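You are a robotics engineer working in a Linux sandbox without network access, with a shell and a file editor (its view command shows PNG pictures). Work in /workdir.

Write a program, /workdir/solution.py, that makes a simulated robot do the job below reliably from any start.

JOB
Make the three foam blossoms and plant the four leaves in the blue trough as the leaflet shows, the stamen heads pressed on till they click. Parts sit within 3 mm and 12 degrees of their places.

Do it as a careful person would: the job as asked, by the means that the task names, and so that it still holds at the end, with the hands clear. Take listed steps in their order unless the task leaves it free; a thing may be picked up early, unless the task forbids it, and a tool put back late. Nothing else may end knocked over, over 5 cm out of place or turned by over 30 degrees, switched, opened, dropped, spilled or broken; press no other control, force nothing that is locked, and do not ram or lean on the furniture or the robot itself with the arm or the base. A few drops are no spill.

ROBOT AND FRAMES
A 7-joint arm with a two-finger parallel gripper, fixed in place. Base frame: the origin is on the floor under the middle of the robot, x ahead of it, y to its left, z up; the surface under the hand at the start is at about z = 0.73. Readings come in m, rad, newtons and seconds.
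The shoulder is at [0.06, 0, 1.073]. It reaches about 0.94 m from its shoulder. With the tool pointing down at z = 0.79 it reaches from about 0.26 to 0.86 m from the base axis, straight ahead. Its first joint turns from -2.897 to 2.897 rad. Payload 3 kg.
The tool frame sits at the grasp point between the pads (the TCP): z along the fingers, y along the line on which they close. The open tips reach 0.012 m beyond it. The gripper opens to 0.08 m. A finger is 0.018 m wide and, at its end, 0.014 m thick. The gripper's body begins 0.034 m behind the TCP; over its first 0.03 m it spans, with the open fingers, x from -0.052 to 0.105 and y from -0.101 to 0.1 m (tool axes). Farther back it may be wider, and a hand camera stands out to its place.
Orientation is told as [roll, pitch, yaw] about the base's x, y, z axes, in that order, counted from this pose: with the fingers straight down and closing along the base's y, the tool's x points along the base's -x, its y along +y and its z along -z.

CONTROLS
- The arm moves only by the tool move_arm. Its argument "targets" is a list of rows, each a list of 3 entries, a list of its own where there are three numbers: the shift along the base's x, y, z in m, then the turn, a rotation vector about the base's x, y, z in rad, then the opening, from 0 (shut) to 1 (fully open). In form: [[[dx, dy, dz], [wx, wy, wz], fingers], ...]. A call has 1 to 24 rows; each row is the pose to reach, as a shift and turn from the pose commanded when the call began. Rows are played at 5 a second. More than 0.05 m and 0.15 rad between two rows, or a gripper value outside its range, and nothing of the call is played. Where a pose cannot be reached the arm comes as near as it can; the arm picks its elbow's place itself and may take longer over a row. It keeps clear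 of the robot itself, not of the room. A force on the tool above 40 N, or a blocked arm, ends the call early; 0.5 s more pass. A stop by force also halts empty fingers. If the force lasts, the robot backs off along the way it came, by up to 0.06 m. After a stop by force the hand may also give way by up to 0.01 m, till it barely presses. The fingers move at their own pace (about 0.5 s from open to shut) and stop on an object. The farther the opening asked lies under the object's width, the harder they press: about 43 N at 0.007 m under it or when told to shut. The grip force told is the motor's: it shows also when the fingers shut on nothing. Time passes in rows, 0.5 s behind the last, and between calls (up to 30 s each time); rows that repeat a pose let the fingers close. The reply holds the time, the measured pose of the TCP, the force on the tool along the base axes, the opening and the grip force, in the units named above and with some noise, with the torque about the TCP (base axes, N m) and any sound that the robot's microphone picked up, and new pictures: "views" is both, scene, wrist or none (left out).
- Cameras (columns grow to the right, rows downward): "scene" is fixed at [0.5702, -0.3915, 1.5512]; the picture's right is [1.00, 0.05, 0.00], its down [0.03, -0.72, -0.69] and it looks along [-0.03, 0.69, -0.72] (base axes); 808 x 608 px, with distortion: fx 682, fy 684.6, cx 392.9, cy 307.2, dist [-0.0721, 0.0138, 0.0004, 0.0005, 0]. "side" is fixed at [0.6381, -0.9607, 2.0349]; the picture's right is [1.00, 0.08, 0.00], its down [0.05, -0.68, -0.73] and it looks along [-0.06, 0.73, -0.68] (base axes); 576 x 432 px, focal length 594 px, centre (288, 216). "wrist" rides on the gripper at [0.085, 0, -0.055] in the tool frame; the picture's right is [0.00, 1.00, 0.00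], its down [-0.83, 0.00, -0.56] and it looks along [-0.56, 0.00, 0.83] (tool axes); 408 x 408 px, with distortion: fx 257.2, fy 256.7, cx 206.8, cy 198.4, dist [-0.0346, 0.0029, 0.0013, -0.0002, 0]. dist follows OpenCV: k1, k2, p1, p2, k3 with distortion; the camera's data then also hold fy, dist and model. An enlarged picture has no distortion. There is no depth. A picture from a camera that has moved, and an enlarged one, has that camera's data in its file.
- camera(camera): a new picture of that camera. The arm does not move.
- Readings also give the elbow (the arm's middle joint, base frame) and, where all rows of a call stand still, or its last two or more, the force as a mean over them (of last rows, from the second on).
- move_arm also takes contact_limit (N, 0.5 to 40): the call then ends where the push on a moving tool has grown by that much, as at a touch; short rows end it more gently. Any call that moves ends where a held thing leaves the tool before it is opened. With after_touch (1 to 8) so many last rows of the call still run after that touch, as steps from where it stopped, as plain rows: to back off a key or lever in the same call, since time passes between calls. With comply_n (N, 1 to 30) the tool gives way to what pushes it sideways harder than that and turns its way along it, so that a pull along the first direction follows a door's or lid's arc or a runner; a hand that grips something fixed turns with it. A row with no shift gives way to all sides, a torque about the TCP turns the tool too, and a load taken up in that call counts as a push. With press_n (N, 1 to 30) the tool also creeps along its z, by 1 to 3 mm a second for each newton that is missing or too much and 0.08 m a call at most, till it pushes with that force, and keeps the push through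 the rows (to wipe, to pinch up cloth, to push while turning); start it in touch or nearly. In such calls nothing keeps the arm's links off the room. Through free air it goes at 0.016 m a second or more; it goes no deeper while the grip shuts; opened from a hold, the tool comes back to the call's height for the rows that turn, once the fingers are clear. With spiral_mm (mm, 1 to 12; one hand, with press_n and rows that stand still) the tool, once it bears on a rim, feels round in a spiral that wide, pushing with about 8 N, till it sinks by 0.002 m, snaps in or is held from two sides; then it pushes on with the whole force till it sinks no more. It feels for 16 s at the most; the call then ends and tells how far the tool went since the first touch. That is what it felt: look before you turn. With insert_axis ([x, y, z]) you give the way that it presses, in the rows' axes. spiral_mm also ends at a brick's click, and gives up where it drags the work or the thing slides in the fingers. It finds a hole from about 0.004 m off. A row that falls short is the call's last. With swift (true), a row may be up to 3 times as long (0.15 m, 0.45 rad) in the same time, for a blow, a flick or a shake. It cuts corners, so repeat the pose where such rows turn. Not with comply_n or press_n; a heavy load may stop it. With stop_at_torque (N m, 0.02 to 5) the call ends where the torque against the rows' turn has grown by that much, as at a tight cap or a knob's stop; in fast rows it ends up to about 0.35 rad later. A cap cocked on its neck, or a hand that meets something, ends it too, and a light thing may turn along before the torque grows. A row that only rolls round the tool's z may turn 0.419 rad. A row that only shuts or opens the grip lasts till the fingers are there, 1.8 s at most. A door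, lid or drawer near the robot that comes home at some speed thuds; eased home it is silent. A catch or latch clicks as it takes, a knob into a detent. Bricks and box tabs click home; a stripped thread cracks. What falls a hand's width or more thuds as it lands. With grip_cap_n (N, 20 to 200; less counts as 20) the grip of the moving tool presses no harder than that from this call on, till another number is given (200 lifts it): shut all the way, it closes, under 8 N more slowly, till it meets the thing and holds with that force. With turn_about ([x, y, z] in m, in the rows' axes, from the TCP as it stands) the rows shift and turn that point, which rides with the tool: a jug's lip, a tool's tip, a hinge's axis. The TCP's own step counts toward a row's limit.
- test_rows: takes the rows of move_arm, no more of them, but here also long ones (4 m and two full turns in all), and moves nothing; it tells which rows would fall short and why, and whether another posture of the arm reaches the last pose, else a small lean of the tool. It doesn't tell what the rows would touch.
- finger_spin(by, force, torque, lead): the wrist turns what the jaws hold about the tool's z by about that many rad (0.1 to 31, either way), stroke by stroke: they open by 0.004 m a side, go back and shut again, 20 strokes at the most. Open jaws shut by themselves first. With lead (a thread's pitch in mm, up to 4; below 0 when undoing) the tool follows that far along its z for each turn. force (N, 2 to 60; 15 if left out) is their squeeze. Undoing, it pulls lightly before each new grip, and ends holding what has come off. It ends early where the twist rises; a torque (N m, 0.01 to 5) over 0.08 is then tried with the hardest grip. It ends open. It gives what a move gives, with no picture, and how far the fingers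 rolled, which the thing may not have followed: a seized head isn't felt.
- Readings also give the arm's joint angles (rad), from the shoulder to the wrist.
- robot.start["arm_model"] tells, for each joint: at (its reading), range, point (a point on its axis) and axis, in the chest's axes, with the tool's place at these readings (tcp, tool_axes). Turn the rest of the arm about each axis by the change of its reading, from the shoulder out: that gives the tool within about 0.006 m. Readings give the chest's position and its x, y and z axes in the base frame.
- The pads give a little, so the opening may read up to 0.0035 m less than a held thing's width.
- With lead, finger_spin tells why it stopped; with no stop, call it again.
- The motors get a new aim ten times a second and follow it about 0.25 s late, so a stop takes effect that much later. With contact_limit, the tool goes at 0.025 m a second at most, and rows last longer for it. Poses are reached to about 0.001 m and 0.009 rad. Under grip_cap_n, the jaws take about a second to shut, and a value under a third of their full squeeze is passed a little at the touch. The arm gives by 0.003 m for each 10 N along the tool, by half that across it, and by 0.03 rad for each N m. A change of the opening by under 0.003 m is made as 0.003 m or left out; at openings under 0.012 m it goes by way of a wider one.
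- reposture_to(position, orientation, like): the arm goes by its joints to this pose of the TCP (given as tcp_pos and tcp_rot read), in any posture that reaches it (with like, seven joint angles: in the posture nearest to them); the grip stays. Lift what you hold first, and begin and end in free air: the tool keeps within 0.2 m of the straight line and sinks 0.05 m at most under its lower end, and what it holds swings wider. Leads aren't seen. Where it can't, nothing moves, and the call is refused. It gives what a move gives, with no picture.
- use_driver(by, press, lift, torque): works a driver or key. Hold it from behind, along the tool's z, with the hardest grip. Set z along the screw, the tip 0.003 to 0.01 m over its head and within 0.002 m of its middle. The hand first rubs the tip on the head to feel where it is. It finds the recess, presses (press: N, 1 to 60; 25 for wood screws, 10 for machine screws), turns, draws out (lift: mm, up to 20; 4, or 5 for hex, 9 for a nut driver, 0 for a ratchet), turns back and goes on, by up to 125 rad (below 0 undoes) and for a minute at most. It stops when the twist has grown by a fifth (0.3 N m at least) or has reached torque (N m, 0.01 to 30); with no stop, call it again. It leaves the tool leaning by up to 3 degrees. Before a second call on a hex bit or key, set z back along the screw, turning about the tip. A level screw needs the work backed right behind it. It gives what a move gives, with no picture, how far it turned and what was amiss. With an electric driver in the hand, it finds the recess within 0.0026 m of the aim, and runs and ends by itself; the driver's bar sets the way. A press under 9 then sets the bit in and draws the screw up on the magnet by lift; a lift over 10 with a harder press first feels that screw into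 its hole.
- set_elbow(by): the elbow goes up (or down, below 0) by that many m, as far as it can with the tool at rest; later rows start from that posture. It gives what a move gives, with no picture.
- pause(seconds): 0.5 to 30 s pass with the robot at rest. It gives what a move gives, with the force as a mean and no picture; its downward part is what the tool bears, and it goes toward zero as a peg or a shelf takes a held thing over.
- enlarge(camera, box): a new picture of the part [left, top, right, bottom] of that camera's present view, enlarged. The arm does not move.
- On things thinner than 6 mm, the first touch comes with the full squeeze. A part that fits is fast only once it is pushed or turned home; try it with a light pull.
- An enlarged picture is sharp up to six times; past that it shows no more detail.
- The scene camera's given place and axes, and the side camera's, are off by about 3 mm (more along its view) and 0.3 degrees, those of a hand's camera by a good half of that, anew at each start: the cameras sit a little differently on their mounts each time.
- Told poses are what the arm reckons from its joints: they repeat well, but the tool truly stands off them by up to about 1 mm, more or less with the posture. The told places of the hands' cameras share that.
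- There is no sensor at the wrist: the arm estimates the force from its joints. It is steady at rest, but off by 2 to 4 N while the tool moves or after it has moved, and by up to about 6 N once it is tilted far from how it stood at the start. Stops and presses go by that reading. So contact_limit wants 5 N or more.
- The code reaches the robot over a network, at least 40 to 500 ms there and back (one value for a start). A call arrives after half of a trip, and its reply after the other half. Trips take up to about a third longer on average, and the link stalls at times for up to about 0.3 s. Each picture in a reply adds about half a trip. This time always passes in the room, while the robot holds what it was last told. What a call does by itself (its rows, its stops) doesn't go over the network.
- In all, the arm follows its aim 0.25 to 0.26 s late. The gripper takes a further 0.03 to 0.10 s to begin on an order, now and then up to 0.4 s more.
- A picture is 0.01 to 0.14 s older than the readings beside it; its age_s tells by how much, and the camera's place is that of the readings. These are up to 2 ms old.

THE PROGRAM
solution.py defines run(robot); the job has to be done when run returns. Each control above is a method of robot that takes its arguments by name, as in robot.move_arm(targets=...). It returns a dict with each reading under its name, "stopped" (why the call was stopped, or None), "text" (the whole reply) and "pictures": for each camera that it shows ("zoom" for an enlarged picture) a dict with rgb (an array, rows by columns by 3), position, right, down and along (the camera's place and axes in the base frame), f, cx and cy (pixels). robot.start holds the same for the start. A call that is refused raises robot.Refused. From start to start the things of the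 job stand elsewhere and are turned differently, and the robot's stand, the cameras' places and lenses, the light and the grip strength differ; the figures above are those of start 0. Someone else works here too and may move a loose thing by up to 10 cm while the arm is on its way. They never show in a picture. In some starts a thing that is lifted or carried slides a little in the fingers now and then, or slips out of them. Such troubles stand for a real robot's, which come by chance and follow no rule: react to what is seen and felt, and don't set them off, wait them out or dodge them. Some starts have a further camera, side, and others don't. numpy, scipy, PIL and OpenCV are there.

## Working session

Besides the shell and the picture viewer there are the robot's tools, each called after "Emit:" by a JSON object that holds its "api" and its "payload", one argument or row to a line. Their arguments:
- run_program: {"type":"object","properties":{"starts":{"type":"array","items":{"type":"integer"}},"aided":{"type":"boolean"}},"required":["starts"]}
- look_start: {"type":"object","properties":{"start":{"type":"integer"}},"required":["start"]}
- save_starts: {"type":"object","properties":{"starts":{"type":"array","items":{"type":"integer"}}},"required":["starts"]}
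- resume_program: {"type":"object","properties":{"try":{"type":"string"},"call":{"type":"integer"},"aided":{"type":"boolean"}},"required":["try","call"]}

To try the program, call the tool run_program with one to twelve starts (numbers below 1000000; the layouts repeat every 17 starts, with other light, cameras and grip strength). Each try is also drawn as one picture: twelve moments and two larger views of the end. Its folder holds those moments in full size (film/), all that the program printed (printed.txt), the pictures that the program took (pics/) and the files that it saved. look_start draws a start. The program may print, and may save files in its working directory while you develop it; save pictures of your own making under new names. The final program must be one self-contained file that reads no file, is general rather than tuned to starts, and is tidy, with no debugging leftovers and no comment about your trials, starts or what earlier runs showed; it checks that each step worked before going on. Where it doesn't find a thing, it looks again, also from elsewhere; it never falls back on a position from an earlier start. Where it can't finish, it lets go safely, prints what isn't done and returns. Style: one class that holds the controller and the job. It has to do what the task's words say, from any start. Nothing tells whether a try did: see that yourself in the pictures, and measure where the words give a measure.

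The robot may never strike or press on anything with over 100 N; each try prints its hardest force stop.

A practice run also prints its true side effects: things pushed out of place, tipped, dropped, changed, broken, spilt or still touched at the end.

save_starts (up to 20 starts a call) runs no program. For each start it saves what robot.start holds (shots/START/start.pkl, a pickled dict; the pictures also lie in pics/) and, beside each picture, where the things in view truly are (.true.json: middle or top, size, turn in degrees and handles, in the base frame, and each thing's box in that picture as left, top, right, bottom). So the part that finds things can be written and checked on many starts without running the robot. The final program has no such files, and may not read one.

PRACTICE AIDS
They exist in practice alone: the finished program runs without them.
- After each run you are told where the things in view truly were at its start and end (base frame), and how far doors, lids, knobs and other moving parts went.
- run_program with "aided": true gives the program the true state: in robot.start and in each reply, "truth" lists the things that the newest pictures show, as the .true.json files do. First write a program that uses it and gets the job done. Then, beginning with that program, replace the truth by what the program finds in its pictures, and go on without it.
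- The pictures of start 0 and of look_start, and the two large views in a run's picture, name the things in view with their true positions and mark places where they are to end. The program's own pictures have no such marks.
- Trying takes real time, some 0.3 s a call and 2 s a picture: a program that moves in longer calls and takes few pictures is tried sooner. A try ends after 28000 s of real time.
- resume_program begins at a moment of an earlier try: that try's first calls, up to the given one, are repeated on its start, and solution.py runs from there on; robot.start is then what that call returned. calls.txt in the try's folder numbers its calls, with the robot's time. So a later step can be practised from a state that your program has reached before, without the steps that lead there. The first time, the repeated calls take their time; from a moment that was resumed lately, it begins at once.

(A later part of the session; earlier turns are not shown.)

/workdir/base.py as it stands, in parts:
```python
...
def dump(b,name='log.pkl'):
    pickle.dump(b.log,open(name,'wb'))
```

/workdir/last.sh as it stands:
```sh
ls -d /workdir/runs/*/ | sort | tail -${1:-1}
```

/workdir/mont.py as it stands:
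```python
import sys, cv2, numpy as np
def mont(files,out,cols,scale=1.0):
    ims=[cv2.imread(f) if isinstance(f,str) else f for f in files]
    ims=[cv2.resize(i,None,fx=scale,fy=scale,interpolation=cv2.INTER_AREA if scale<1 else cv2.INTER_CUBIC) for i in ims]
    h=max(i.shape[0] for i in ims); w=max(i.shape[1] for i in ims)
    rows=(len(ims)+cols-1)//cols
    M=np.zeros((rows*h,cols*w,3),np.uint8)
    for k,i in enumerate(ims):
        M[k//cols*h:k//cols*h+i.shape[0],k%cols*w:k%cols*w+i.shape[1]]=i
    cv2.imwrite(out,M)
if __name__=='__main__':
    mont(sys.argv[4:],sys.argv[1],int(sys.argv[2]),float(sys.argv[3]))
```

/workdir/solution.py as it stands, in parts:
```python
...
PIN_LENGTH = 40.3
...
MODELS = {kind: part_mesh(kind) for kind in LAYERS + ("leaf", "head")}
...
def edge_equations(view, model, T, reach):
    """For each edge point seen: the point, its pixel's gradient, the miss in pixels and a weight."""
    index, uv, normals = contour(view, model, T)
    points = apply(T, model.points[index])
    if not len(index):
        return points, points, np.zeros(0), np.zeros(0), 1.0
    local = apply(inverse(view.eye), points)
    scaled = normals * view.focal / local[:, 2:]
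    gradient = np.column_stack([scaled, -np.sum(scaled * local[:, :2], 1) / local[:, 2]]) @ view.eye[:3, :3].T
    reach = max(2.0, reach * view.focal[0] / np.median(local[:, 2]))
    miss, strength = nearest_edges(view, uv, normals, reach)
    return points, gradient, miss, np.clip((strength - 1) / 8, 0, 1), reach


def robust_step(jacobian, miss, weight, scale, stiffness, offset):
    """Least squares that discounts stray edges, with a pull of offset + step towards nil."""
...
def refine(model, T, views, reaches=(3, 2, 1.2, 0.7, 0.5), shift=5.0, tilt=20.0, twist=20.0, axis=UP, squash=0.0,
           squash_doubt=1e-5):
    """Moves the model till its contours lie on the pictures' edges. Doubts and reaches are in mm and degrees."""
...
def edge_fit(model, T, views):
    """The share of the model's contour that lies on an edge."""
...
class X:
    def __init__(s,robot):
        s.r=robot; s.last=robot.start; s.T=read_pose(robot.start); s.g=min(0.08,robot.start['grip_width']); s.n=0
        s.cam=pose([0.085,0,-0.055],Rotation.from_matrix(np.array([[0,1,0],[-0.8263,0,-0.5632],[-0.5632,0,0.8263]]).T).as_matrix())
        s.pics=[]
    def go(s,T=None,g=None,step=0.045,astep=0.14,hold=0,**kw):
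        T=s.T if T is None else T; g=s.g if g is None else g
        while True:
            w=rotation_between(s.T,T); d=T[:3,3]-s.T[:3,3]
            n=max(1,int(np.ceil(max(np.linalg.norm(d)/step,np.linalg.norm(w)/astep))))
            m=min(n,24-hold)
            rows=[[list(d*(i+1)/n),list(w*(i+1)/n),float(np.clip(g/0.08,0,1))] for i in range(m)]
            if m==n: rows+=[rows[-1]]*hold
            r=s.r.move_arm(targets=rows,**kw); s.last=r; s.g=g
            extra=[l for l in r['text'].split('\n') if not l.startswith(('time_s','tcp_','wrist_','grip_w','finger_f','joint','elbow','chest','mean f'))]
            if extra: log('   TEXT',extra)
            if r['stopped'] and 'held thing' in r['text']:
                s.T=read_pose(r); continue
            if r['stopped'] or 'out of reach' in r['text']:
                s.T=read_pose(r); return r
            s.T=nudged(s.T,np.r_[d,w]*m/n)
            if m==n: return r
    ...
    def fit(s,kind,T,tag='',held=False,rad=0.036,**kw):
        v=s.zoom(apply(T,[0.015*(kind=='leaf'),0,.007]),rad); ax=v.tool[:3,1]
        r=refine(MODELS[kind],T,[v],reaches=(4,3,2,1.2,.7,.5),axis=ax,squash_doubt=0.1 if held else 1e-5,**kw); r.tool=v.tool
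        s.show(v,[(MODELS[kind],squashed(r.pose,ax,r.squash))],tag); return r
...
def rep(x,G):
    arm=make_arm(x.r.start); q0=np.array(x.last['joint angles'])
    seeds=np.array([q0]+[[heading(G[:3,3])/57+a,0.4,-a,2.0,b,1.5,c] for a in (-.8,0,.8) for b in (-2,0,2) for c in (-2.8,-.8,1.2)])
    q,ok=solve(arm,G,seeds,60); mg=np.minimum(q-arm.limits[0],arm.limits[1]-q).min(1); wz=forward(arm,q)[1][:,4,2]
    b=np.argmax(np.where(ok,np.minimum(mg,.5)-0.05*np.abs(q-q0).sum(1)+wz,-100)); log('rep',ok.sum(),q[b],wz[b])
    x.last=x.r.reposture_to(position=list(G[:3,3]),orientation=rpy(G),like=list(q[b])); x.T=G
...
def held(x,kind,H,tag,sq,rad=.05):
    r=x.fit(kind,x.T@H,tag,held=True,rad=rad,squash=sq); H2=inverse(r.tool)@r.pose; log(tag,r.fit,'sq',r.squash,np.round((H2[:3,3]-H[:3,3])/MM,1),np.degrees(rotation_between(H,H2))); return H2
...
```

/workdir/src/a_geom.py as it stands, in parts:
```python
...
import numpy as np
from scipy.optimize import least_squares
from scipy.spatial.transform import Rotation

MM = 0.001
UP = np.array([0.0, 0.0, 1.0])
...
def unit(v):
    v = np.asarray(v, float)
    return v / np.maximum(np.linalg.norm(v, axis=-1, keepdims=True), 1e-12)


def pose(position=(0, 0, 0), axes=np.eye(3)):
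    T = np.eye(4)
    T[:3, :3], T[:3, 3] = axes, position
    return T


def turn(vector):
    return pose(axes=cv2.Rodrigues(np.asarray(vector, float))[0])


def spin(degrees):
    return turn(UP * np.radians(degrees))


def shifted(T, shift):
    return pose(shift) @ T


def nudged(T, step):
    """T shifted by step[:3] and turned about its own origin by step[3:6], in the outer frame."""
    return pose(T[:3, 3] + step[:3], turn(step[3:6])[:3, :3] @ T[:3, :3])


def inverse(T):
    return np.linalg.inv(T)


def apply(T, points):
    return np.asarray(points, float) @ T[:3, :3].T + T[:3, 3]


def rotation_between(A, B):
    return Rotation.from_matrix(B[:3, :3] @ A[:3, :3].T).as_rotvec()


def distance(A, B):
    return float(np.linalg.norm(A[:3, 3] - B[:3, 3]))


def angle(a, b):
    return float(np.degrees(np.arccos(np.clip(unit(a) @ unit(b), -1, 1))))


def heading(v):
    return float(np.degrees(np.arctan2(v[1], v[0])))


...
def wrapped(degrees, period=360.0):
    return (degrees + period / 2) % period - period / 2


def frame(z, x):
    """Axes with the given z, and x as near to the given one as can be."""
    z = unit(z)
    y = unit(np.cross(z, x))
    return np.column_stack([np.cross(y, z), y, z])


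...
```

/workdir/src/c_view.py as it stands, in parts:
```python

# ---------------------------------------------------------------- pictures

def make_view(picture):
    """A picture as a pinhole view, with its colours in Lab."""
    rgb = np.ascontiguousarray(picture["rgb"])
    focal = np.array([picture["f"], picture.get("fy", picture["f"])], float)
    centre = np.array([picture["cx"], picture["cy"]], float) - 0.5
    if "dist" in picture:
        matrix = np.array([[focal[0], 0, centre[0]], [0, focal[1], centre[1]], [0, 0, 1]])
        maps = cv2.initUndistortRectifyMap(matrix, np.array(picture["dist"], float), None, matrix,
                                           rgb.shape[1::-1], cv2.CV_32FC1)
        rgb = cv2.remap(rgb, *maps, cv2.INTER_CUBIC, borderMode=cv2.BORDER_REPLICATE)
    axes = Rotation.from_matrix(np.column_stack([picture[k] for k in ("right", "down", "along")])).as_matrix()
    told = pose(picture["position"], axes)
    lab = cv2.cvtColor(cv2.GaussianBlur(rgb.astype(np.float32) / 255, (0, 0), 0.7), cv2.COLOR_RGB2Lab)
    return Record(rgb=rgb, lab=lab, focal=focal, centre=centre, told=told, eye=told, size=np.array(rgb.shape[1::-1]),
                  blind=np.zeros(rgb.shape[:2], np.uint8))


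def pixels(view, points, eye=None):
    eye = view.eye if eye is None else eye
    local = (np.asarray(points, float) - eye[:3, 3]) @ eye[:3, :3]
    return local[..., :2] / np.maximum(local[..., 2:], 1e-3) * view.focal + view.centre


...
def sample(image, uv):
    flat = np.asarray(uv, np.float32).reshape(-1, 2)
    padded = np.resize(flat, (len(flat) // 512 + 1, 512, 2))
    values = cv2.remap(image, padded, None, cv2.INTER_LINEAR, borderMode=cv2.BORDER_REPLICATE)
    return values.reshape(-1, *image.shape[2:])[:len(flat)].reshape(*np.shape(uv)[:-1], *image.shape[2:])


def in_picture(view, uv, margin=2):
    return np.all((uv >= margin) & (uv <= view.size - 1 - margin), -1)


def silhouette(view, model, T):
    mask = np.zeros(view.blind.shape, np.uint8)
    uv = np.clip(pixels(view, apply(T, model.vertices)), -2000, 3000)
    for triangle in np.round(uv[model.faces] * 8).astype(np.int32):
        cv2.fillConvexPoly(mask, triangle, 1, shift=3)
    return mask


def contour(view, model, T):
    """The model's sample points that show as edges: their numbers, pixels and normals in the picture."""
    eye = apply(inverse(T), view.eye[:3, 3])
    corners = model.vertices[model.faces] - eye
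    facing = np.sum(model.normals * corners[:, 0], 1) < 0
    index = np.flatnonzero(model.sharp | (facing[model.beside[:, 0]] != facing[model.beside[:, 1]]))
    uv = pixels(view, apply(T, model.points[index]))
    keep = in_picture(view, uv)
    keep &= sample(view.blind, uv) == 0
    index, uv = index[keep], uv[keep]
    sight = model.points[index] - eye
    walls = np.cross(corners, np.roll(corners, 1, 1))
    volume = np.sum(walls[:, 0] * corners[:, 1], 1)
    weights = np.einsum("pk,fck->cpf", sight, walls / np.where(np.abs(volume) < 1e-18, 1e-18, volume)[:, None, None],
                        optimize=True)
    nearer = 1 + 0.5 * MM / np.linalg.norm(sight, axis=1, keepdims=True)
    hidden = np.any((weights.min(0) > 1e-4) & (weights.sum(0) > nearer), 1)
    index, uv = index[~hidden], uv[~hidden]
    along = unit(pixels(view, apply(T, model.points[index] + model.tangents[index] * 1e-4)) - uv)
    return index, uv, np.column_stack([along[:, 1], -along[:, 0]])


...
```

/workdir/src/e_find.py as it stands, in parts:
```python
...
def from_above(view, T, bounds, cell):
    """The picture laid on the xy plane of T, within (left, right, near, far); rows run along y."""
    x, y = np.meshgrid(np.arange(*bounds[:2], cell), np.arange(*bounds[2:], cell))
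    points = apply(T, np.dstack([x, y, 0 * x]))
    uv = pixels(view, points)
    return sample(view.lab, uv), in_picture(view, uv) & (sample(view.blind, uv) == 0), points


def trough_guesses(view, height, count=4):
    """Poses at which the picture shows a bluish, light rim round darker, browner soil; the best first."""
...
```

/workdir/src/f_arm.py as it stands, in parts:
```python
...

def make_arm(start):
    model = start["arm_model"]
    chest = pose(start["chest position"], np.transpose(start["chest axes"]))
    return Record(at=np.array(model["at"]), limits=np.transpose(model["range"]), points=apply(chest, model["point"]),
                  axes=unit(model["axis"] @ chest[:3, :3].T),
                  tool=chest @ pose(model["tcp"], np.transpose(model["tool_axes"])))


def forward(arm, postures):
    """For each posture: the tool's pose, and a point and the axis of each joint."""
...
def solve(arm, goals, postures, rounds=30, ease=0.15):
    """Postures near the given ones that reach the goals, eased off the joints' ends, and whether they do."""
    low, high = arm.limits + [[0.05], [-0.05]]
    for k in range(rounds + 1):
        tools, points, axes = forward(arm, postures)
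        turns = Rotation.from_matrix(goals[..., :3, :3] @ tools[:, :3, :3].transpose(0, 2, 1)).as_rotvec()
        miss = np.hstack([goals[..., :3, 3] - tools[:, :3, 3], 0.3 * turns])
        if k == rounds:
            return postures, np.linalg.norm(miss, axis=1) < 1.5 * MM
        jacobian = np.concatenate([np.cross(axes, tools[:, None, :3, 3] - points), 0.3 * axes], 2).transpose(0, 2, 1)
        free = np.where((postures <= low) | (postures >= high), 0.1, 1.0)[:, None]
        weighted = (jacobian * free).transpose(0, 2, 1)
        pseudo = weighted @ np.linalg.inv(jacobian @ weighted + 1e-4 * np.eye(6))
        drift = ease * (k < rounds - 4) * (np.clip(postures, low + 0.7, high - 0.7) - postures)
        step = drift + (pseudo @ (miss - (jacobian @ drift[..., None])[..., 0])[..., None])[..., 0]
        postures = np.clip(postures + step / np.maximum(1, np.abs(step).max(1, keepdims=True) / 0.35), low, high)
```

View /workdir/v/a.png

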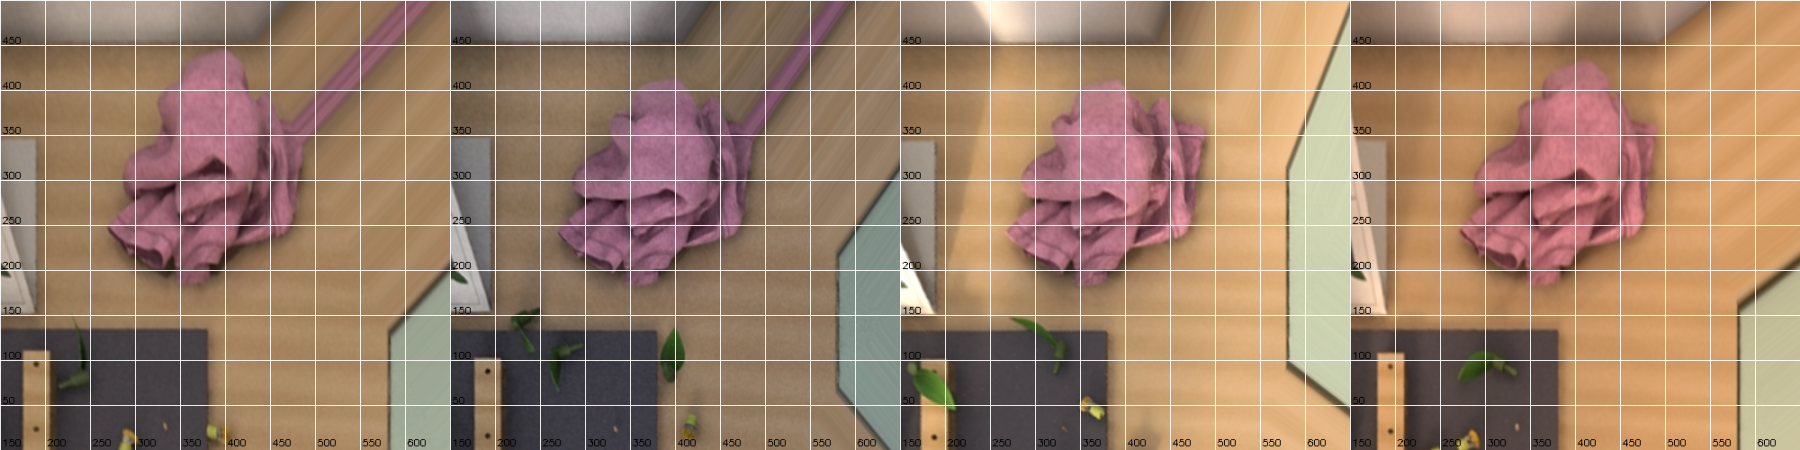

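```bash
cd /workdir; cat > src/g_room.py <<'E'


# ---------------------------------------------------------------- room and hand as boxes (built in mm)

def boxes(*rows):
    """Boxes from rows of x, y and z ranges."""
    return np.array(rows, float).reshape(-1, 3, 2) * MM


def box_gap(points, box):
    gap = -np.inf
    for k in range(3):
        gap = np.maximum(gap, np.maximum(box[k, 0] - points[..., k], points[..., k] - box[k, 1]))
    return gap


def box_corners(box):
    return np.array(np.meshgrid(*box)).reshape(3, -1).T


def chain_points(corners, spacing):
    """Points along a line through the corners."""
    corners = np.array(corners, float)
    return np.concatenate([np.linspace(a, b, int(np.linalg.norm(b - a) / spacing) + 2)
                           for a, b in zip(corners, corners[1:])]) * MM


def top_edges(box, spacing):
    return chain_points(box_corners(box)[[1, 3, 7, 5, 1]] / MM, spacing)


def screened(eye, points, solids):
    """Whether a box stands between the eye and each point."""
    sight = points - eye
    ends = (solids + [MM, -MM] - eye[..., None, :, None]) / np.where(sight == 0, 1e-9, sight)[..., None, :, None]
    near, far = ends.min(-1).max(-1), ends.max(-1).min(-1)
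    return np.any((near < far) & (far > 0) & (near < 1), -1)


# The work place, in the trough's frame.
BENCH, MAT, TROUGH, RACK, CLOTH, WALL = ROOM = boxes(
    (-610, 1500, -252, 450, -800, -46), (-420, 380, -195, 133, -60, -40), (-147, 147, -50, 50, -60, 0),
    (186, 214, -149, 91, -60, -22), (270, 490, 190, 400, -60, 10), (-2000, 2000, 440, 600, -800, 1500))
LEAFLET, LEAFLET_LEAN = boxes((-233, 193, 145, 600, -60, 220))[0], np.tan(np.radians(29))
RACK_HOLES = ((200, -135), (200, -65), (200, 5), (200, 75))
PEGS = ((335, 20), (335, -50), (335, -120))
EDGES = np.concatenate(
    [top_edges(MAT, 8), top_edges(TROUGH, 5), top_edges(RACK, 5), top_edges(CLOTH, 15),
     chain_points([(-233, 145, -46), (-233, 292, 220), (193, 292, 220), (193, 145, -46)], 15)]
    + [chain_points([(x, y, -40), (x, y, -33)], 4) for x, y in PEGS])
STEM_POINTS = np.concatenate([chain_points([(x + side, y - side, 0), (x - side, y + side, z + PIN_LENGTH)], 4)
                              for x, y, z in STEMS for side in (-2, 2)])
# In the tool's frame: a finger (y counted from its pad), and the rest of the hand.
FINGER = boxes((-8.75, 8.75, 0, 14, -5, 12), (-10, 10, 5, 20, -14, -5), (-11, 11, 10, 26, -34, -14))
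PALM = boxes((-23, 23, -102, 102, -60, -34), (-29, 29, -102, 102, -110, -60), (-52, 0, -18, 18, -86, -45),
             (60, 108, -15, 15, -86, -47), (0, 90, -10, 10, -105, -62), (-46, 46, -100, 100, -155, -108))
PALM_MARGIN, ARM_MARGIN, PAD_TIP, PAD_HALF, FULL_OPENING = 5 * MM, 12 * MM, 12 * MM, 8.75 * MM, 80 * MM


def finger_boxes(opening):
    right = FINGER + np.array([0, opening / 2, 0])[:, None]
    left = right.copy()
    left[:, 1] = -right[:, 1, ::-1]
    return np.concatenate([right, left])


def room_gap(points):
    sheared = points - (points[..., 2:] - BENCH[2, 1]) * [0, LEAFLET_LEAN, 0]
    return np.min([box_gap(points, box) for box in ROOM] + [0.85 * box_gap(sheared, LEAFLET)], 0)


def support_height(points):
    """The height of what lies under each point."""
    return np.max([np.where(box_gap(points * [1, 1, 0] + UP * box[2, 0], box) <= 0, box[2, 1], BENCH[2, 1])
                   for box in (MAT, TROUGH, RACK)], 0)


def carried(tools, points):
    """Points of the tool's frame, for each of the tool's poses."""
    return points @ tools[:, :3, :3].transpose(0, 2, 1) + tools[:, None, :3, 3]


def points_gap(tools, narrow, wide, points):
    """How far the hand keeps from the points, at each pose and any opening from narrow to wide."""
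    if not len(points):
        return np.ones(len(tools))
    local = ((points - tools[:, None, :3, 3]) @ tools[:, :3, :3]).astype(np.float32)
    local[..., 1] = np.abs(local[..., 1])
    gaps = [box_gap(local, box).min(1) - PALM_MARGIN for box in PALM]
    narrow, wide = np.reshape(narrow, (-1, 1)) / 2, np.reshape(wide, (-1, 1)) / 2
    local[..., 1] -= np.clip(local[..., 1] - 7 * MM, narrow, wide)
    return np.min(gaps + [box_gap(local, box).min(1) for box in FINGER], 0)


def hand_gap(tools, opening, things):
    """How far the hand keeps from the room and from the points of things, at each pose."""
    spread = np.reshape(opening, (-1, 1, 1)) / 2 * tools[:, None, :3, 1]
    corners = np.concatenate([box_corners(box) for box in FINGER])
    fingers = np.hstack([carried(tools, corners) + spread, carried(tools, corners * [1, -1, 1]) - spread])
    palm = carried(tools, np.concatenate([box_corners(box) for box in PALM]))
    gap = np.minimum(room_gap(fingers).min(1), room_gap(palm).min(1) - PALM_MARGIN)
    points = np.concatenate([EDGES, things])
    opening = np.broadcast_to(opening, gap.shape)
    for batch in np.array_split(np.flatnonzero(gap > -2 * MM), len(gap) // 40 + 1):
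        if len(batch):
            hull = np.hstack([fingers[batch], palm[batch]]).reshape(-1, 3)
            near = points[box_gap(points, np.column_stack([hull.min(0), hull.max(0)])) < 0.03]
            gap[batch] = np.minimum(gap[batch], points_gap(tools[batch], opening[batch], opening[batch], near))
    return gap


def arm_gap(arm, postures, things):
    """How far the forearm and the wrist keep from the room and from the points of things."""
    _, points, axes = forward(arm, postures)
    elbow, wrist, roll = points[:, 3], points[:, 4], points[:, 6]
    balls = np.stack([elbow + (wrist - elbow) * share for share in (0, 0.25, 0.5, 0.75, 1)]
                     + [wrist + side * 0.065 * axes[:, 5] for side in (-1, 1)]
                     + [roll + side * 0.045 * axes[:, 6] for side in (-1, 0, 1)], 1)
    radii = np.array([90, 75, 70, 70, 62, 55, 55, 55, 60, 52]) * MM
    nearest = cKDTree(things).query(balls)[0]
    return (np.minimum(room_gap(balls), nearest) - radii).min(1) - ARM_MARGIN
E
python3 - <<'E'
s=open('/workdir/src/a_geom.py').read()
s=s.replace("from scipy.optimize import least_squares\n","from scipy.spatial import cKDTree\n")
open('/workdir/src/a_geom.py','w').write(s)
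s=open('/workdir/src/c_view.py').read()
s=s.replace('''    return Record(rgb=rgb, lab=lab, focal=focal, centre=centre, told=told, eye=told, size=np.array(rgb.shape[1::-1]),
                  blind=np.zeros(rgb.shape[:2], np.uint8))''','''    return Record(rgb=rgb, lab=lab, focal=focal, centre=centre, told=told, eye=told, size=np.array(rgb.shape[1::-1]),
                  screens=[])''')
s=s.replace("view.blind.shape","view.rgb.shape[:2]")
s=s.replace('''    uv = pixels(view, apply(T, model.points[index]))
    keep = in_picture(view, uv)
    keep &= sample(view.blind, uv) == 0
''','''    points = apply(T, model.points[index])
    uv, keep = pixels(view, points), in_sight(view, points)
''')
s=s.replace('''def silhouette(''','''def in_sight(view, points):
    """Whether each point lies in the picture, with none of the view's screens (a pose and boxes) before it."""
    seen = in_picture(view, pixels(view, points))
    for T, solids in view.screens:
        seen &= ~screened(apply(inverse(T), view.eye[:3, 3]), apply(inverse(T), points), solids)
    return seen


def silhouette(''')
open('/workdir/src/c_view.py','w').write(s)
s=open('/workdir/src/e_find.py').read()
s=s.replace("    uv = pixels(view, points)\n    return sample(view.lab, uv), in_picture(view, uv) & (sample(view.blind, uv) == 0), points","    return sample(view.lab, pixels(view, points)), in_sight(view, points), points")
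s+='''

def calibrate(views, world, mount, reaches):
    """The trough's pose and the hand camera's true seat, from pictures of the trough."""
    doubt = np.array([30, 30, 30, 0.5, 0.5, 50, 2, 2, 2, 5, 5, 5]) * MM
    offset = np.zeros(12)
    for reach in reaches:
        rows = []
        for view in views:
            view.eye, view.screens = view.told @ mount, view.screens[:1]
            points, gradient, miss, weight, span = edge_equations(view, MODELS["trough"], world, reach * MM)
            axes = view.eye[:3, :3]
            jacobian = np.hstack([gradient, np.cross(points - world[:3, 3], gradient), -gradient @ axes,
                                  -np.cross(points - view.eye[:3, 3], gradient) @ axes])
            rows.append((jacobian, miss, weight * 0.2, np.full(len(miss), max(0.5, span / 5))))
        step = robust_step(*map(np.concatenate, zip(*rows)), doubt ** -2.0, offset)
        offset += step
        world, mount = nudged(world, step[:6]), mount @ nudged(np.eye(4), step[6:])
    return world, mount, edge_fit(MODELS["trough"], world, views)
'''
open('/workdir/src/e_find.py','w').write(s)
s=open('/workdir/src/f_arm.py').read()
s=s.replace('''def make_arm(start):
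    model = start["arm_model"]
    chest = pose(start["chest position"], np.transpose(start["chest axes"]))
    return Record(at=np.array(model["at"]), limits=np.transpose(model["range"]), points=apply(chest, model["point"]),
                  axes=unit(model["axis"] @ chest[:3, :3].T),
                  tool=chest @ pose(model["tcp"], np.transpose(model["tool_axes"])))
''','''def make_arm(start, world):
    """The arm in the given frame; its limits leave out a straight elbow and a hand folded back."""
    model = start["arm_model"]
    chest = inverse(world) @ pose(start["chest position"], np.transpose(start["chest axes"]))
    limits = np.transpose(model["range"]) + [[0.06], [-0.06]]
    limits[0, 1], limits[0, 3], limits[1, 5] = -0.9, 0.66, 2.5
    return Record(at=np.array(model["at"]), limits=limits, points=apply(chest, model["point"]),
                  axes=unit(model["axis"] @ chest[:3, :3].T), ahead=heading(chest[:3, 0]),
                  tool=chest @ pose(model["tcp"], np.transpose(model["tool_axes"])))
''')
s=s.replace("    low, high = arm.limits + [[0.05], [-0.05]]\n","    low, high = arm.limits\n")
s=s.replace("np.clip(postures, low + 0.7, high - 0.7)","np.clip(postures, low + 0.6, high - 0.6)")
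s+='''

def within_reach(arm, tools):
    """A quick test that sorts out poses for which the wrist would be too far from the shoulder."""
    span = tools[:, :3, 3] - 0.207 * tools[:, :3, 2] - arm.points[1]
    along = np.sum(span * tools[:, :3, 2], 1)
    return np.hypot(along, np.linalg.norm(np.cross(span, tools[:, :3, 2]), axis=1) - 0.088) < 0.714


def postures_for(arm, tools, present):
    """For each pose several postures, found from the present one and from some usual ones, and which reach it."""
    usual = np.array([[0, 0.5, 0, 1.7, wrist, 1.0, roll] for wrist in (-1.8, 0, 1.8) for roll in (-2.3, 0.7)])
    seeds = np.tile(np.vstack([present, usual]), (len(tools), 1, 1))
    away = tools[:, :3, 3] - arm.points[0]
    seeds[:, 1:, 0] = np.radians(wrapped(np.degrees(np.arctan2(away[:, 1], away[:, 0])) - arm.ahead))[:, None]
    postures, reached = solve(arm, np.repeat(tools, seeds.shape[1], 0), seeds.reshape(-1, 7))
    return postures.reshape(seeds.shape), reached.reshape(seeds.shape[:2])


def strain(arm, postures):
    """Nil in an easy posture, and up to about one with a joint at its end."""
    slack = np.minimum(postures - arm.limits[0], arm.limits[1] - postures)
    slack[..., 3] += 0.15
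    return np.sum(np.maximum(0, 1 - slack / 0.35) ** 2, -1)
'''
open('/workdir/src/f_arm.py','w').write(s)
E
cat > src/p_ctrl.py <<'E'


# ---------------------------------------------------------------- the controller and the job

POINTING_DOWN = pose(axes=np.diag([-1.0, 1.0, -1.0]))
SOIL_HEIGHT = 0.776


class Trouble(Exception):
    """A step that could not be done as planned."""


class Florist:
    """Poses are kept in the trough's frame, which stands at self.world in the robot's base frame."""

    def __init__(self, robot):
        self.robot = robot
        self.mount = np.eye(4)
        self.set_world(np.eye(4), robot.start)
        self.lens = robot.start["pictures"]["wrist"]
        self.camera = inverse(self.tool) @ make_view(self.lens).told
        self.opening = FULL_OPENING
        self.loose, self.planted, self.held = [], {}, None
        self.random = np.random.default_rng(0)

    # ------------------------------------------------------------ moving

    def set_world(self, world, reply):
        self.world, self.arm = world, make_arm(self.robot.start, world)
        self.note(reply)

    def note(self, reply):
        self.reply, self.posture = reply, np.array(reply["joint angles"])
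        told = pose(reply["tcp_pos"], Rotation.from_euler("xyz", reply["tcp_rot"]).as_matrix()) @ POINTING_DOWN
        self.tool = inverse(self.world) @ told

    def move(self, goal, pace=0.04, rest=0, **limits):
        """Goes straight to the goal, at so many metres a row. False if it was stopped by a touch."""
        for _ in range(8):
            shift = self.world[:3, :3] @ (goal[:3, 3] - self.tool[:3, 3])
            roll = self.world[:3, :3] @ rotation_between(self.tool, goal)
            count = int(max(np.linalg.norm(shift) / pace, np.linalg.norm(roll) / 0.14)) + 1
            shares = np.minimum(np.arange(1, count + rest + 1) / count, 1)[:24]
            rows = [[list(shift * share), list(roll * share), self.opening / FULL_OPENING] for share in shares]
            self.note(self.robot.move_arm(targets=rows, **limits))
            stopped = self.reply["stopped"]
            if stopped and "held thing" not in stopped:
                return False
            if not stopped and shares[-1] == 1:
                break
        if distance(self.tool, goal) > 0.01:
            raise Trouble("a pose is out of reach")
        return True

    def set_fingers(self, opening):
        self.opening = float(np.clip(opening, 0, FULL_OPENING))
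        for _ in range(4):
            rows = [[[0, 0, 0], [0, 0, 0], self.opening / FULL_OPENING]] * 4
            self.note(self.robot.move_arm(targets=rows))
            if not self.reply["stopped"]:
                break

    def things(self, but=None):
        """Points of the stems and of all parts that are not in the hand."""
        parts = [part for part in self.loose + list(self.planted.values()) if part is not but and part is not self.held]
        return np.concatenate([STEM_POINTS] + [part_points(part) for part in parts])

    def path_gap(self, path):
        """The least room along a path of postures, relative to what is wanted there."""
        steps = np.concatenate([np.linspace(a, b, int(np.abs(b - a).max() / 0.025) + 2)
                                for a, b in zip(path, path[1:])])
        tools, things = forward(self.arm, steps)[0], self.things()
        gap = np.minimum(hand_gap(tools, self.opening, things), arm_gap(self.arm, steps, things))
        if self.held:
            load = carried(tools, part_points(self.held, self.held.in_hand)[::3])
            gap = np.minimum(gap, np.minimum(room_gap(load), cKDTree(things).query(load)[0] - 3 * MM).min(1))
        gone = np.r_[0, np.cumsum(np.abs(np.diff(steps, axis=0)).max(1))]
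        wanted = np.minimum(0.03, np.minimum(gap[0] + 0.1 * gone, gap[-1] + 0.1 * (gone[-1] - gone)))
        return float((gap - wanted).min())

    def raised(self, posture, height):
        tool = forward(self.arm, posture[None])[0][0]
        inward = unit((self.arm.points[0] - tool[:3, 3]) * [1, 1, 0])
        return solve(self.arm, shifted(tool, (UP + 0.15 * inward) * height), posture[None], 15)[0][0]

    def route(self, posture):
        routes = []
        for first, second in ((0, 0), (0.04, 0.04), (0.09, 0.03), (0.03, 0.09), (0.1, 0.1), (0.17, 0.17), (0.27, 0.27)):
            via = [self.raised(self.posture, first), self.raised(posture, second)] if first else []
            path = [self.posture] + via + [posture]
            routes.append((self.path_gap(path), path))
            if routes[-1][0] > -3 * MM:
                return path
        gap, path = max(routes, key=lambda route: route[0])
        if gap < -20 * MM:
            raise Trouble("no free way")
        return path

    def travel(self, posture):
        """Goes to the posture through free air, by the joints."""
        path = self.route(posture)
        for a, b in zip(path, path[1:]):
            for step in np.linspace(a, b, int(np.abs(b - a).max() / 1.0) + 2)[1:]:
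                goal = self.world @ forward(self.arm, step[None])[0][0] @ POINTING_DOWN
                try:
                    self.note(self.robot.reposture_to(
                        position=list(goal[:3, 3]), like=list(step),
                        orientation=list(Rotation.from_matrix(goal[:3, :3]).as_euler("xyz"))))
                except self.robot.Refused as refusal:
                    raise Trouble(str(refusal))
                if self.reply["stopped"] and "held thing" not in self.reply["stopped"]:
                    raise Trouble("the arm was stopped on its way")

    def best_postures(self, tools, things):
        """For each pose the easiest posture that reaches it and keeps clear, and its cost."""
        postures, reached = postures_for(self.arm, tools, self.posture)
        clear = arm_gap(self.arm, postures.reshape(-1, 7), things).reshape(reached.shape) > 0
        cost = 0.12 * np.linalg.norm(postures - self.posture, axis=2) + strain(self.arm, postures)
        cost = np.where(reached & clear, cost, np.inf)
        return postures[np.arange(len(tools)), cost.argmin(1)], cost.min(1)

    # ------------------------------------------------------------ looking

    def snap(self, point, radius):
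        """An enlarged picture of the hand camera, of so many metres round the point."""
        lens, size = self.lens, len(self.lens["rgb"])
        local = apply(inverse(self.tool @ self.camera), point)
        depth = max(local[2], 0.03)
        half = int(np.clip(radius / depth * lens["f"], size / 12, size / 2))
        u, v = np.clip(local[:2] / depth * lens["f"] + [lens["cx"], lens["cy"]], half, size - half).astype(int).tolist()
        reply = self.robot.enlarge(camera="wrist", box=[u - half, v - half, u + half, v + half])
        view = make_view(reply["pictures"]["zoom"])
        view.tool = inverse(self.world) @ view.told @ inverse(self.camera)
        view.eye = view.tool @ self.camera @ self.mount
        view.screens = [(view.tool, np.concatenate([finger_boxes(self.reply["grip_width"]), PALM[:1]])),
                        (np.eye(4), ROOM[2:4])]
        return view

    def look(self, point, radius, reach=0.16, earlier=(), steepness=55):
        """Takes the camera to a free place within reach of the point, unlike the earlier views, for a picture."""
        tools = np.array([spin(yaw) @ POINTING_DOWN @ turn([0, pitch, 0]) @ turn([roll, 0, 0])
                          for yaw in range(0, 360, 30) for pitch in (-0.3, 0, 0.3, 0.6) for roll in (-0.4, 0, 0.4)])
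        eyes = tools @ self.camera
        tools[:, :3, 3] = point - reach * eyes[:, :3, 2] - eyes[:, :3, 3]
        sights, things = eyes[:, :3, 2], self.things()
        cost = np.maximum(0, steepness - np.degrees(np.arcsin(-sights[:, 2]))) / 20 + self.random.random(len(tools)) / 20
        for view in earlier:
            cost += np.maximum(0, 40 - np.degrees(np.arccos(sights @ unit(point - view.eye[:3, 3]) * 0.999))) / 15
        for side in ((0.02, 0, 0), (-0.02, 0, 0), (0, 0.02, 0), (0, -0.02, 0)):
            cost += screened(point - reach * sights, point + side, ROOM[2:4]) / 2
        cost += 0.1 * np.arccos(np.clip((np.einsum("nij,ij->n", tools[:, :3, :3], self.tool[:3, :3]) - 1) / 2, -1, 1))
        usable = np.flatnonzero(within_reach(self.arm, tools) & (hand_gap(tools, self.opening, things) > 0.015))
        usable = usable[np.argsort(cost[usable])[:30]]
        if len(usable):
            postures, effort = self.best_postures(tools[usable], things)
            if np.isfinite(effort.min()):
                self.travel(postures[np.argmin(cost[usable] + effort)])
                return self.snap(point, radius)
        if reach > 0.45:
            raise Trouble("no place to look from")
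        return self.look(point, radius, reach + 0.05, earlier, steepness)

    def find_trough(self):
        """Finds the trough with the room's cameras, then measures it and the hand camera's seat from near by."""
        for name in ("scene", "side", "wrist"):
            if name not in self.robot.start["pictures"]:
                continue
            view = make_view(self.robot.camera(camera=name)["pictures"][name])
            fits = [refine(MODELS["trough"], T, [view], (12, 8, 5, 3, 2), shift=20, tilt=0.3, twist=5)
                    for T in trough_guesses(view, SOIL_HEIGHT)]
            best = max(fits, key=lambda fit: fit.fit)
            if best.fit > 0.5 and self.measure_trough(pose(best.pose[:3, 3]) @ spin(heading(best.pose[:3, 0]))):
                return
        raise Trouble("the trough was not found")

    def measure_trough(self, world):
        self.set_world(world, self.reply)
        views = []
        for x, reach, radius in ((0, 0.3, 0.17), (-0.09, 0.2, 0.09), (0.09, 0.2, 0.09), (0.09, 0.2, 0.09),
                                 (0, 0.2, 0.09), (-0.09, 0.2, 0.09)):
            views.append(self.look(np.array([x, 0, 0.02]), radius, reach, views, 50))
            views[-1].screens[0] = (self.world @ views[-1].tool, views[-1].screens[0][1])
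            if len(views) == 1:
                self.set_world(calibrate(views, world, self.mount, (15, 10, 6, 3, 2))[0], self.reply)
        world, self.mount, fit = calibrate(views, self.world, self.mount, (5, 3, 2, 1.2, 0.8, 0.5, 0.5))
        self.set_world(world, self.reply)
        return fit > 0.45
E
cat > src/h_parts.py <<'E'


def part_points(part, T=None):
    return apply(part.pose if T is None else T, MODELS[part.kind].hull)
E
cat > dbg.py <<'E'


import pickle,sys,time
np.set_printoptions(precision=4,suppress=True,linewidth=170)
_log=open('log.txt','w')
def log(*a): print(*a,file=_log,flush=True)
def desc(T): return 'xyz%s yaw%.1f tilt%.1f'%(np.round(T[:3,3]/MM,1),heading(T[:3,0]),angle(T[:3,2],UP))
def pack(v):
    d=dict(vars(v)); d.pop('lab'); d['rgb']=cv2.imencode('.png',v.rgb)[1]; return d
E
cat > t1.py <<'E'
def run(robot):
    f=Florist(robot); t=time.time(); f.find_trough(); log(desc(f.world),f.mount[:3,3]/MM,rotation_between(np.eye(4),f.mount)/MM,f.reply['time_s'],time.time()-t)
    vs=[]
    for x,y in [(-.44,.06),(-.44,-.14),(-.25,-.14),(-.25,.06),(0,.09),(-.07,-.14),(.11,-.14),(.24,.08),(.3,-.14),(.43,-.14),(.43,.08)]:
        vs.append(f.look(np.array([x,y,-.035]),0.15,0.27,steepness=80)); log(x,y,f.reply['time_s'],time.time()-t,f.posture,vs[-1].eye[:3,2])
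    pickle.dump(dict(world=f.world,mount=f.mount,views=[pack(v) for v in vs]),open('out.pkl','wb'))
E
cat > b.sh <<'E'
cat src/[a-y]_*.py dbg.py ${1:-t1.py} > solution.py
E
sh b.sh; python3 -c "import solution"; rm -f log.txt
```

```text
(no output)
```

Emit:
{"api": "run_program", "payload": {
  "starts": [0]
}}

```text
start 0: the program ran to its end; ended at 59 s after 43 calls; force stops 0; side effects: none; picture: runs/017_start0/film.png
truly, at the start (base frame, m): calyx middle [0.358, 0.471, 0.742], turned -120.0 degrees; large petal layer middle [0.419, 0.75, 0.742], turned -120.0 degrees; medium petal layer middle [0.287, 0.539, 0.743], turned 120.0 degrees; small petal layer middle [0.478, 0.445, 0.744], turned -141.0 degrees; calyx middle [0.43, 0.472, 0.742], turned 124.0 degrees; large petal layer middle [0.295, 0.694, 0.742], turned 26.0 degrees; medium petal layer middle [0.392, 0.619, 0.743], turned -11.0 degrees; small petal layer middle [0.52, 0.397, 0.744], turned 140.0 degrees; calyx middle [0.583, 0.597, 0.742], turned 15.0 degrees; large petal layer middle [0.332, 0.806, 0.736], turned -136.0 degrees; medium petal layer middle [0.459, 0.667, 0.743], turned -138.0 degrees; small petal layer middle [0.585, 0.33, 0.744], turned 55.0 degrees; leaf pick middle [0.596, 0.127, 0.744], turned -65.0 degrees; leaf pick middle [0.783, 0.033, 0.745], turned 45.0 degrees; leaf pick middle [0.636, 0.105, 0.749], turned -119.0 degrees; leaf pick middle [0.838, 0.341, 0.751], turned 64.0 degrees
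truly, at the end (base frame, m): calyx middle [0.358, 0.471, 0.742], turned -120.0 degrees; large petal layer middle [0.419, 0.75, 0.742], turned -120.0 degrees; medium petal layer middle [0.287, 0.539, 0.743], turned 120.0 degrees; small petal layer middle [0.478, 0.445, 0.744], turned -141.0 degrees; calyx middle [0.43, 0.472, 0.742], turned 124.0 degrees; large petal layer middle [0.295, 0.694, 0.742], turned 26.0 degrees; medium petal layer middle [0.392, 0.619, 0.743], turned -11.0 degrees; small petal layer middle [0.52, 0.397, 0.744], turned 140.0 degrees; calyx middle [0.583, 0.597, 0.742], turned 15.0 degrees; large petal layer middle [0.332, 0.806, 0.736], turned -136.0 degrees; medium petal layer middle [0.459, 0.667, 0.743], turned -138.0 degrees; small petal layer middle [0.585, 0.33, 0.744], turned 55.0 degrees; leaf pick middle [0.596, 0.127, 0.744], turned -65.0 degrees; leaf pick middle [0.783, 0.033, 0.745], turned 45.0 degrees; leaf pick middle [0.636, 0.105, 0.749], turned -119.0 degrees; leaf pick middle [0.838, 0.341, 0.751], turned 64.0 degrees
```

```bash
cd /workdir; d=$(sh last.sh); cat $d/log.txt | cut -c1-200; python3 mont.py v/a.png 6 0.65 $d/pics/*zoom*.png
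```

```text
xyz[610.2 441.5 776.7] yaw-45.0 tilt0.0 [-1.2028  0.8677  0.1838] [-1.4475 -3.0408 -0.3648] 28.0 20.714941024780273
-0.44 0.06 30.8 22.44816279411316 [ 0.754  0.88   0.55   1.497 -0.82   0.34  -2.735] [-0.0006 -0.0002 -1.    ]
-0.44 -0.14 33.4 24.64160394668579 [ 0.99   0.393  0.243  2.155 -1.232  0.024 -2.039] [-0.0012 -0.0011 -1.    ]
-0.25 -0.14 36.1 26.524763345718384 [ 0.298  0.318  0.532  2.363 -1.421 -0.138 -2.229] [-0.001  -0.0009 -1.    ]
-0.25 0.06 38.6 28.68071985244751 [ 0.559  0.684  0.487  1.737 -1.18   0.368 -2.025] [-0.0025  0.005  -1.    ]
0 0.09 41.0 30.67284321784973 [ 0.084  0.782  0.623  1.712 -0.965  0.269 -2.623] [-0.004   0.0003 -1.    ]
-0.07 -0.14 43.9 33.365270137786865 [-0.717  0.656  1.189  2.47  -1.178  0.105 -3.011] [-0.0029  0.0006 -1.    ]
0.11 -0.14 46.1 35.20866584777832 [-0.665  0.442  0.88   2.386 -1.265 -0.04  -2.571] [-0.0024  0.     -1.    ]
0.24 0.08 49.1 37.9219765663147 [-0.066  0.887  0.583  1.468 -1.096  0.452 -2.297] [-0.0013  0.0038 -1.    ]
0.3 -0.14 51.7 39.955034255981445 [-0.433  0.464  0.494  2.131 -1.243  0.042 -2.22 ] [-0.0014  0.0038 -1.    ]
0.43 -0.14 54.0 41.62230563163757 [-0.688  0.73   0.707  1.869 -0.976  0.208 -2.733] [-0.0022  0.0005 -1.    ]
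0.43 0.08 58.4 44.71927046775818 [-0.089  1.218  0.588  0.867 -0.717  0.593 -2.936] [-0.0029  0.0086 -1.    ]
```

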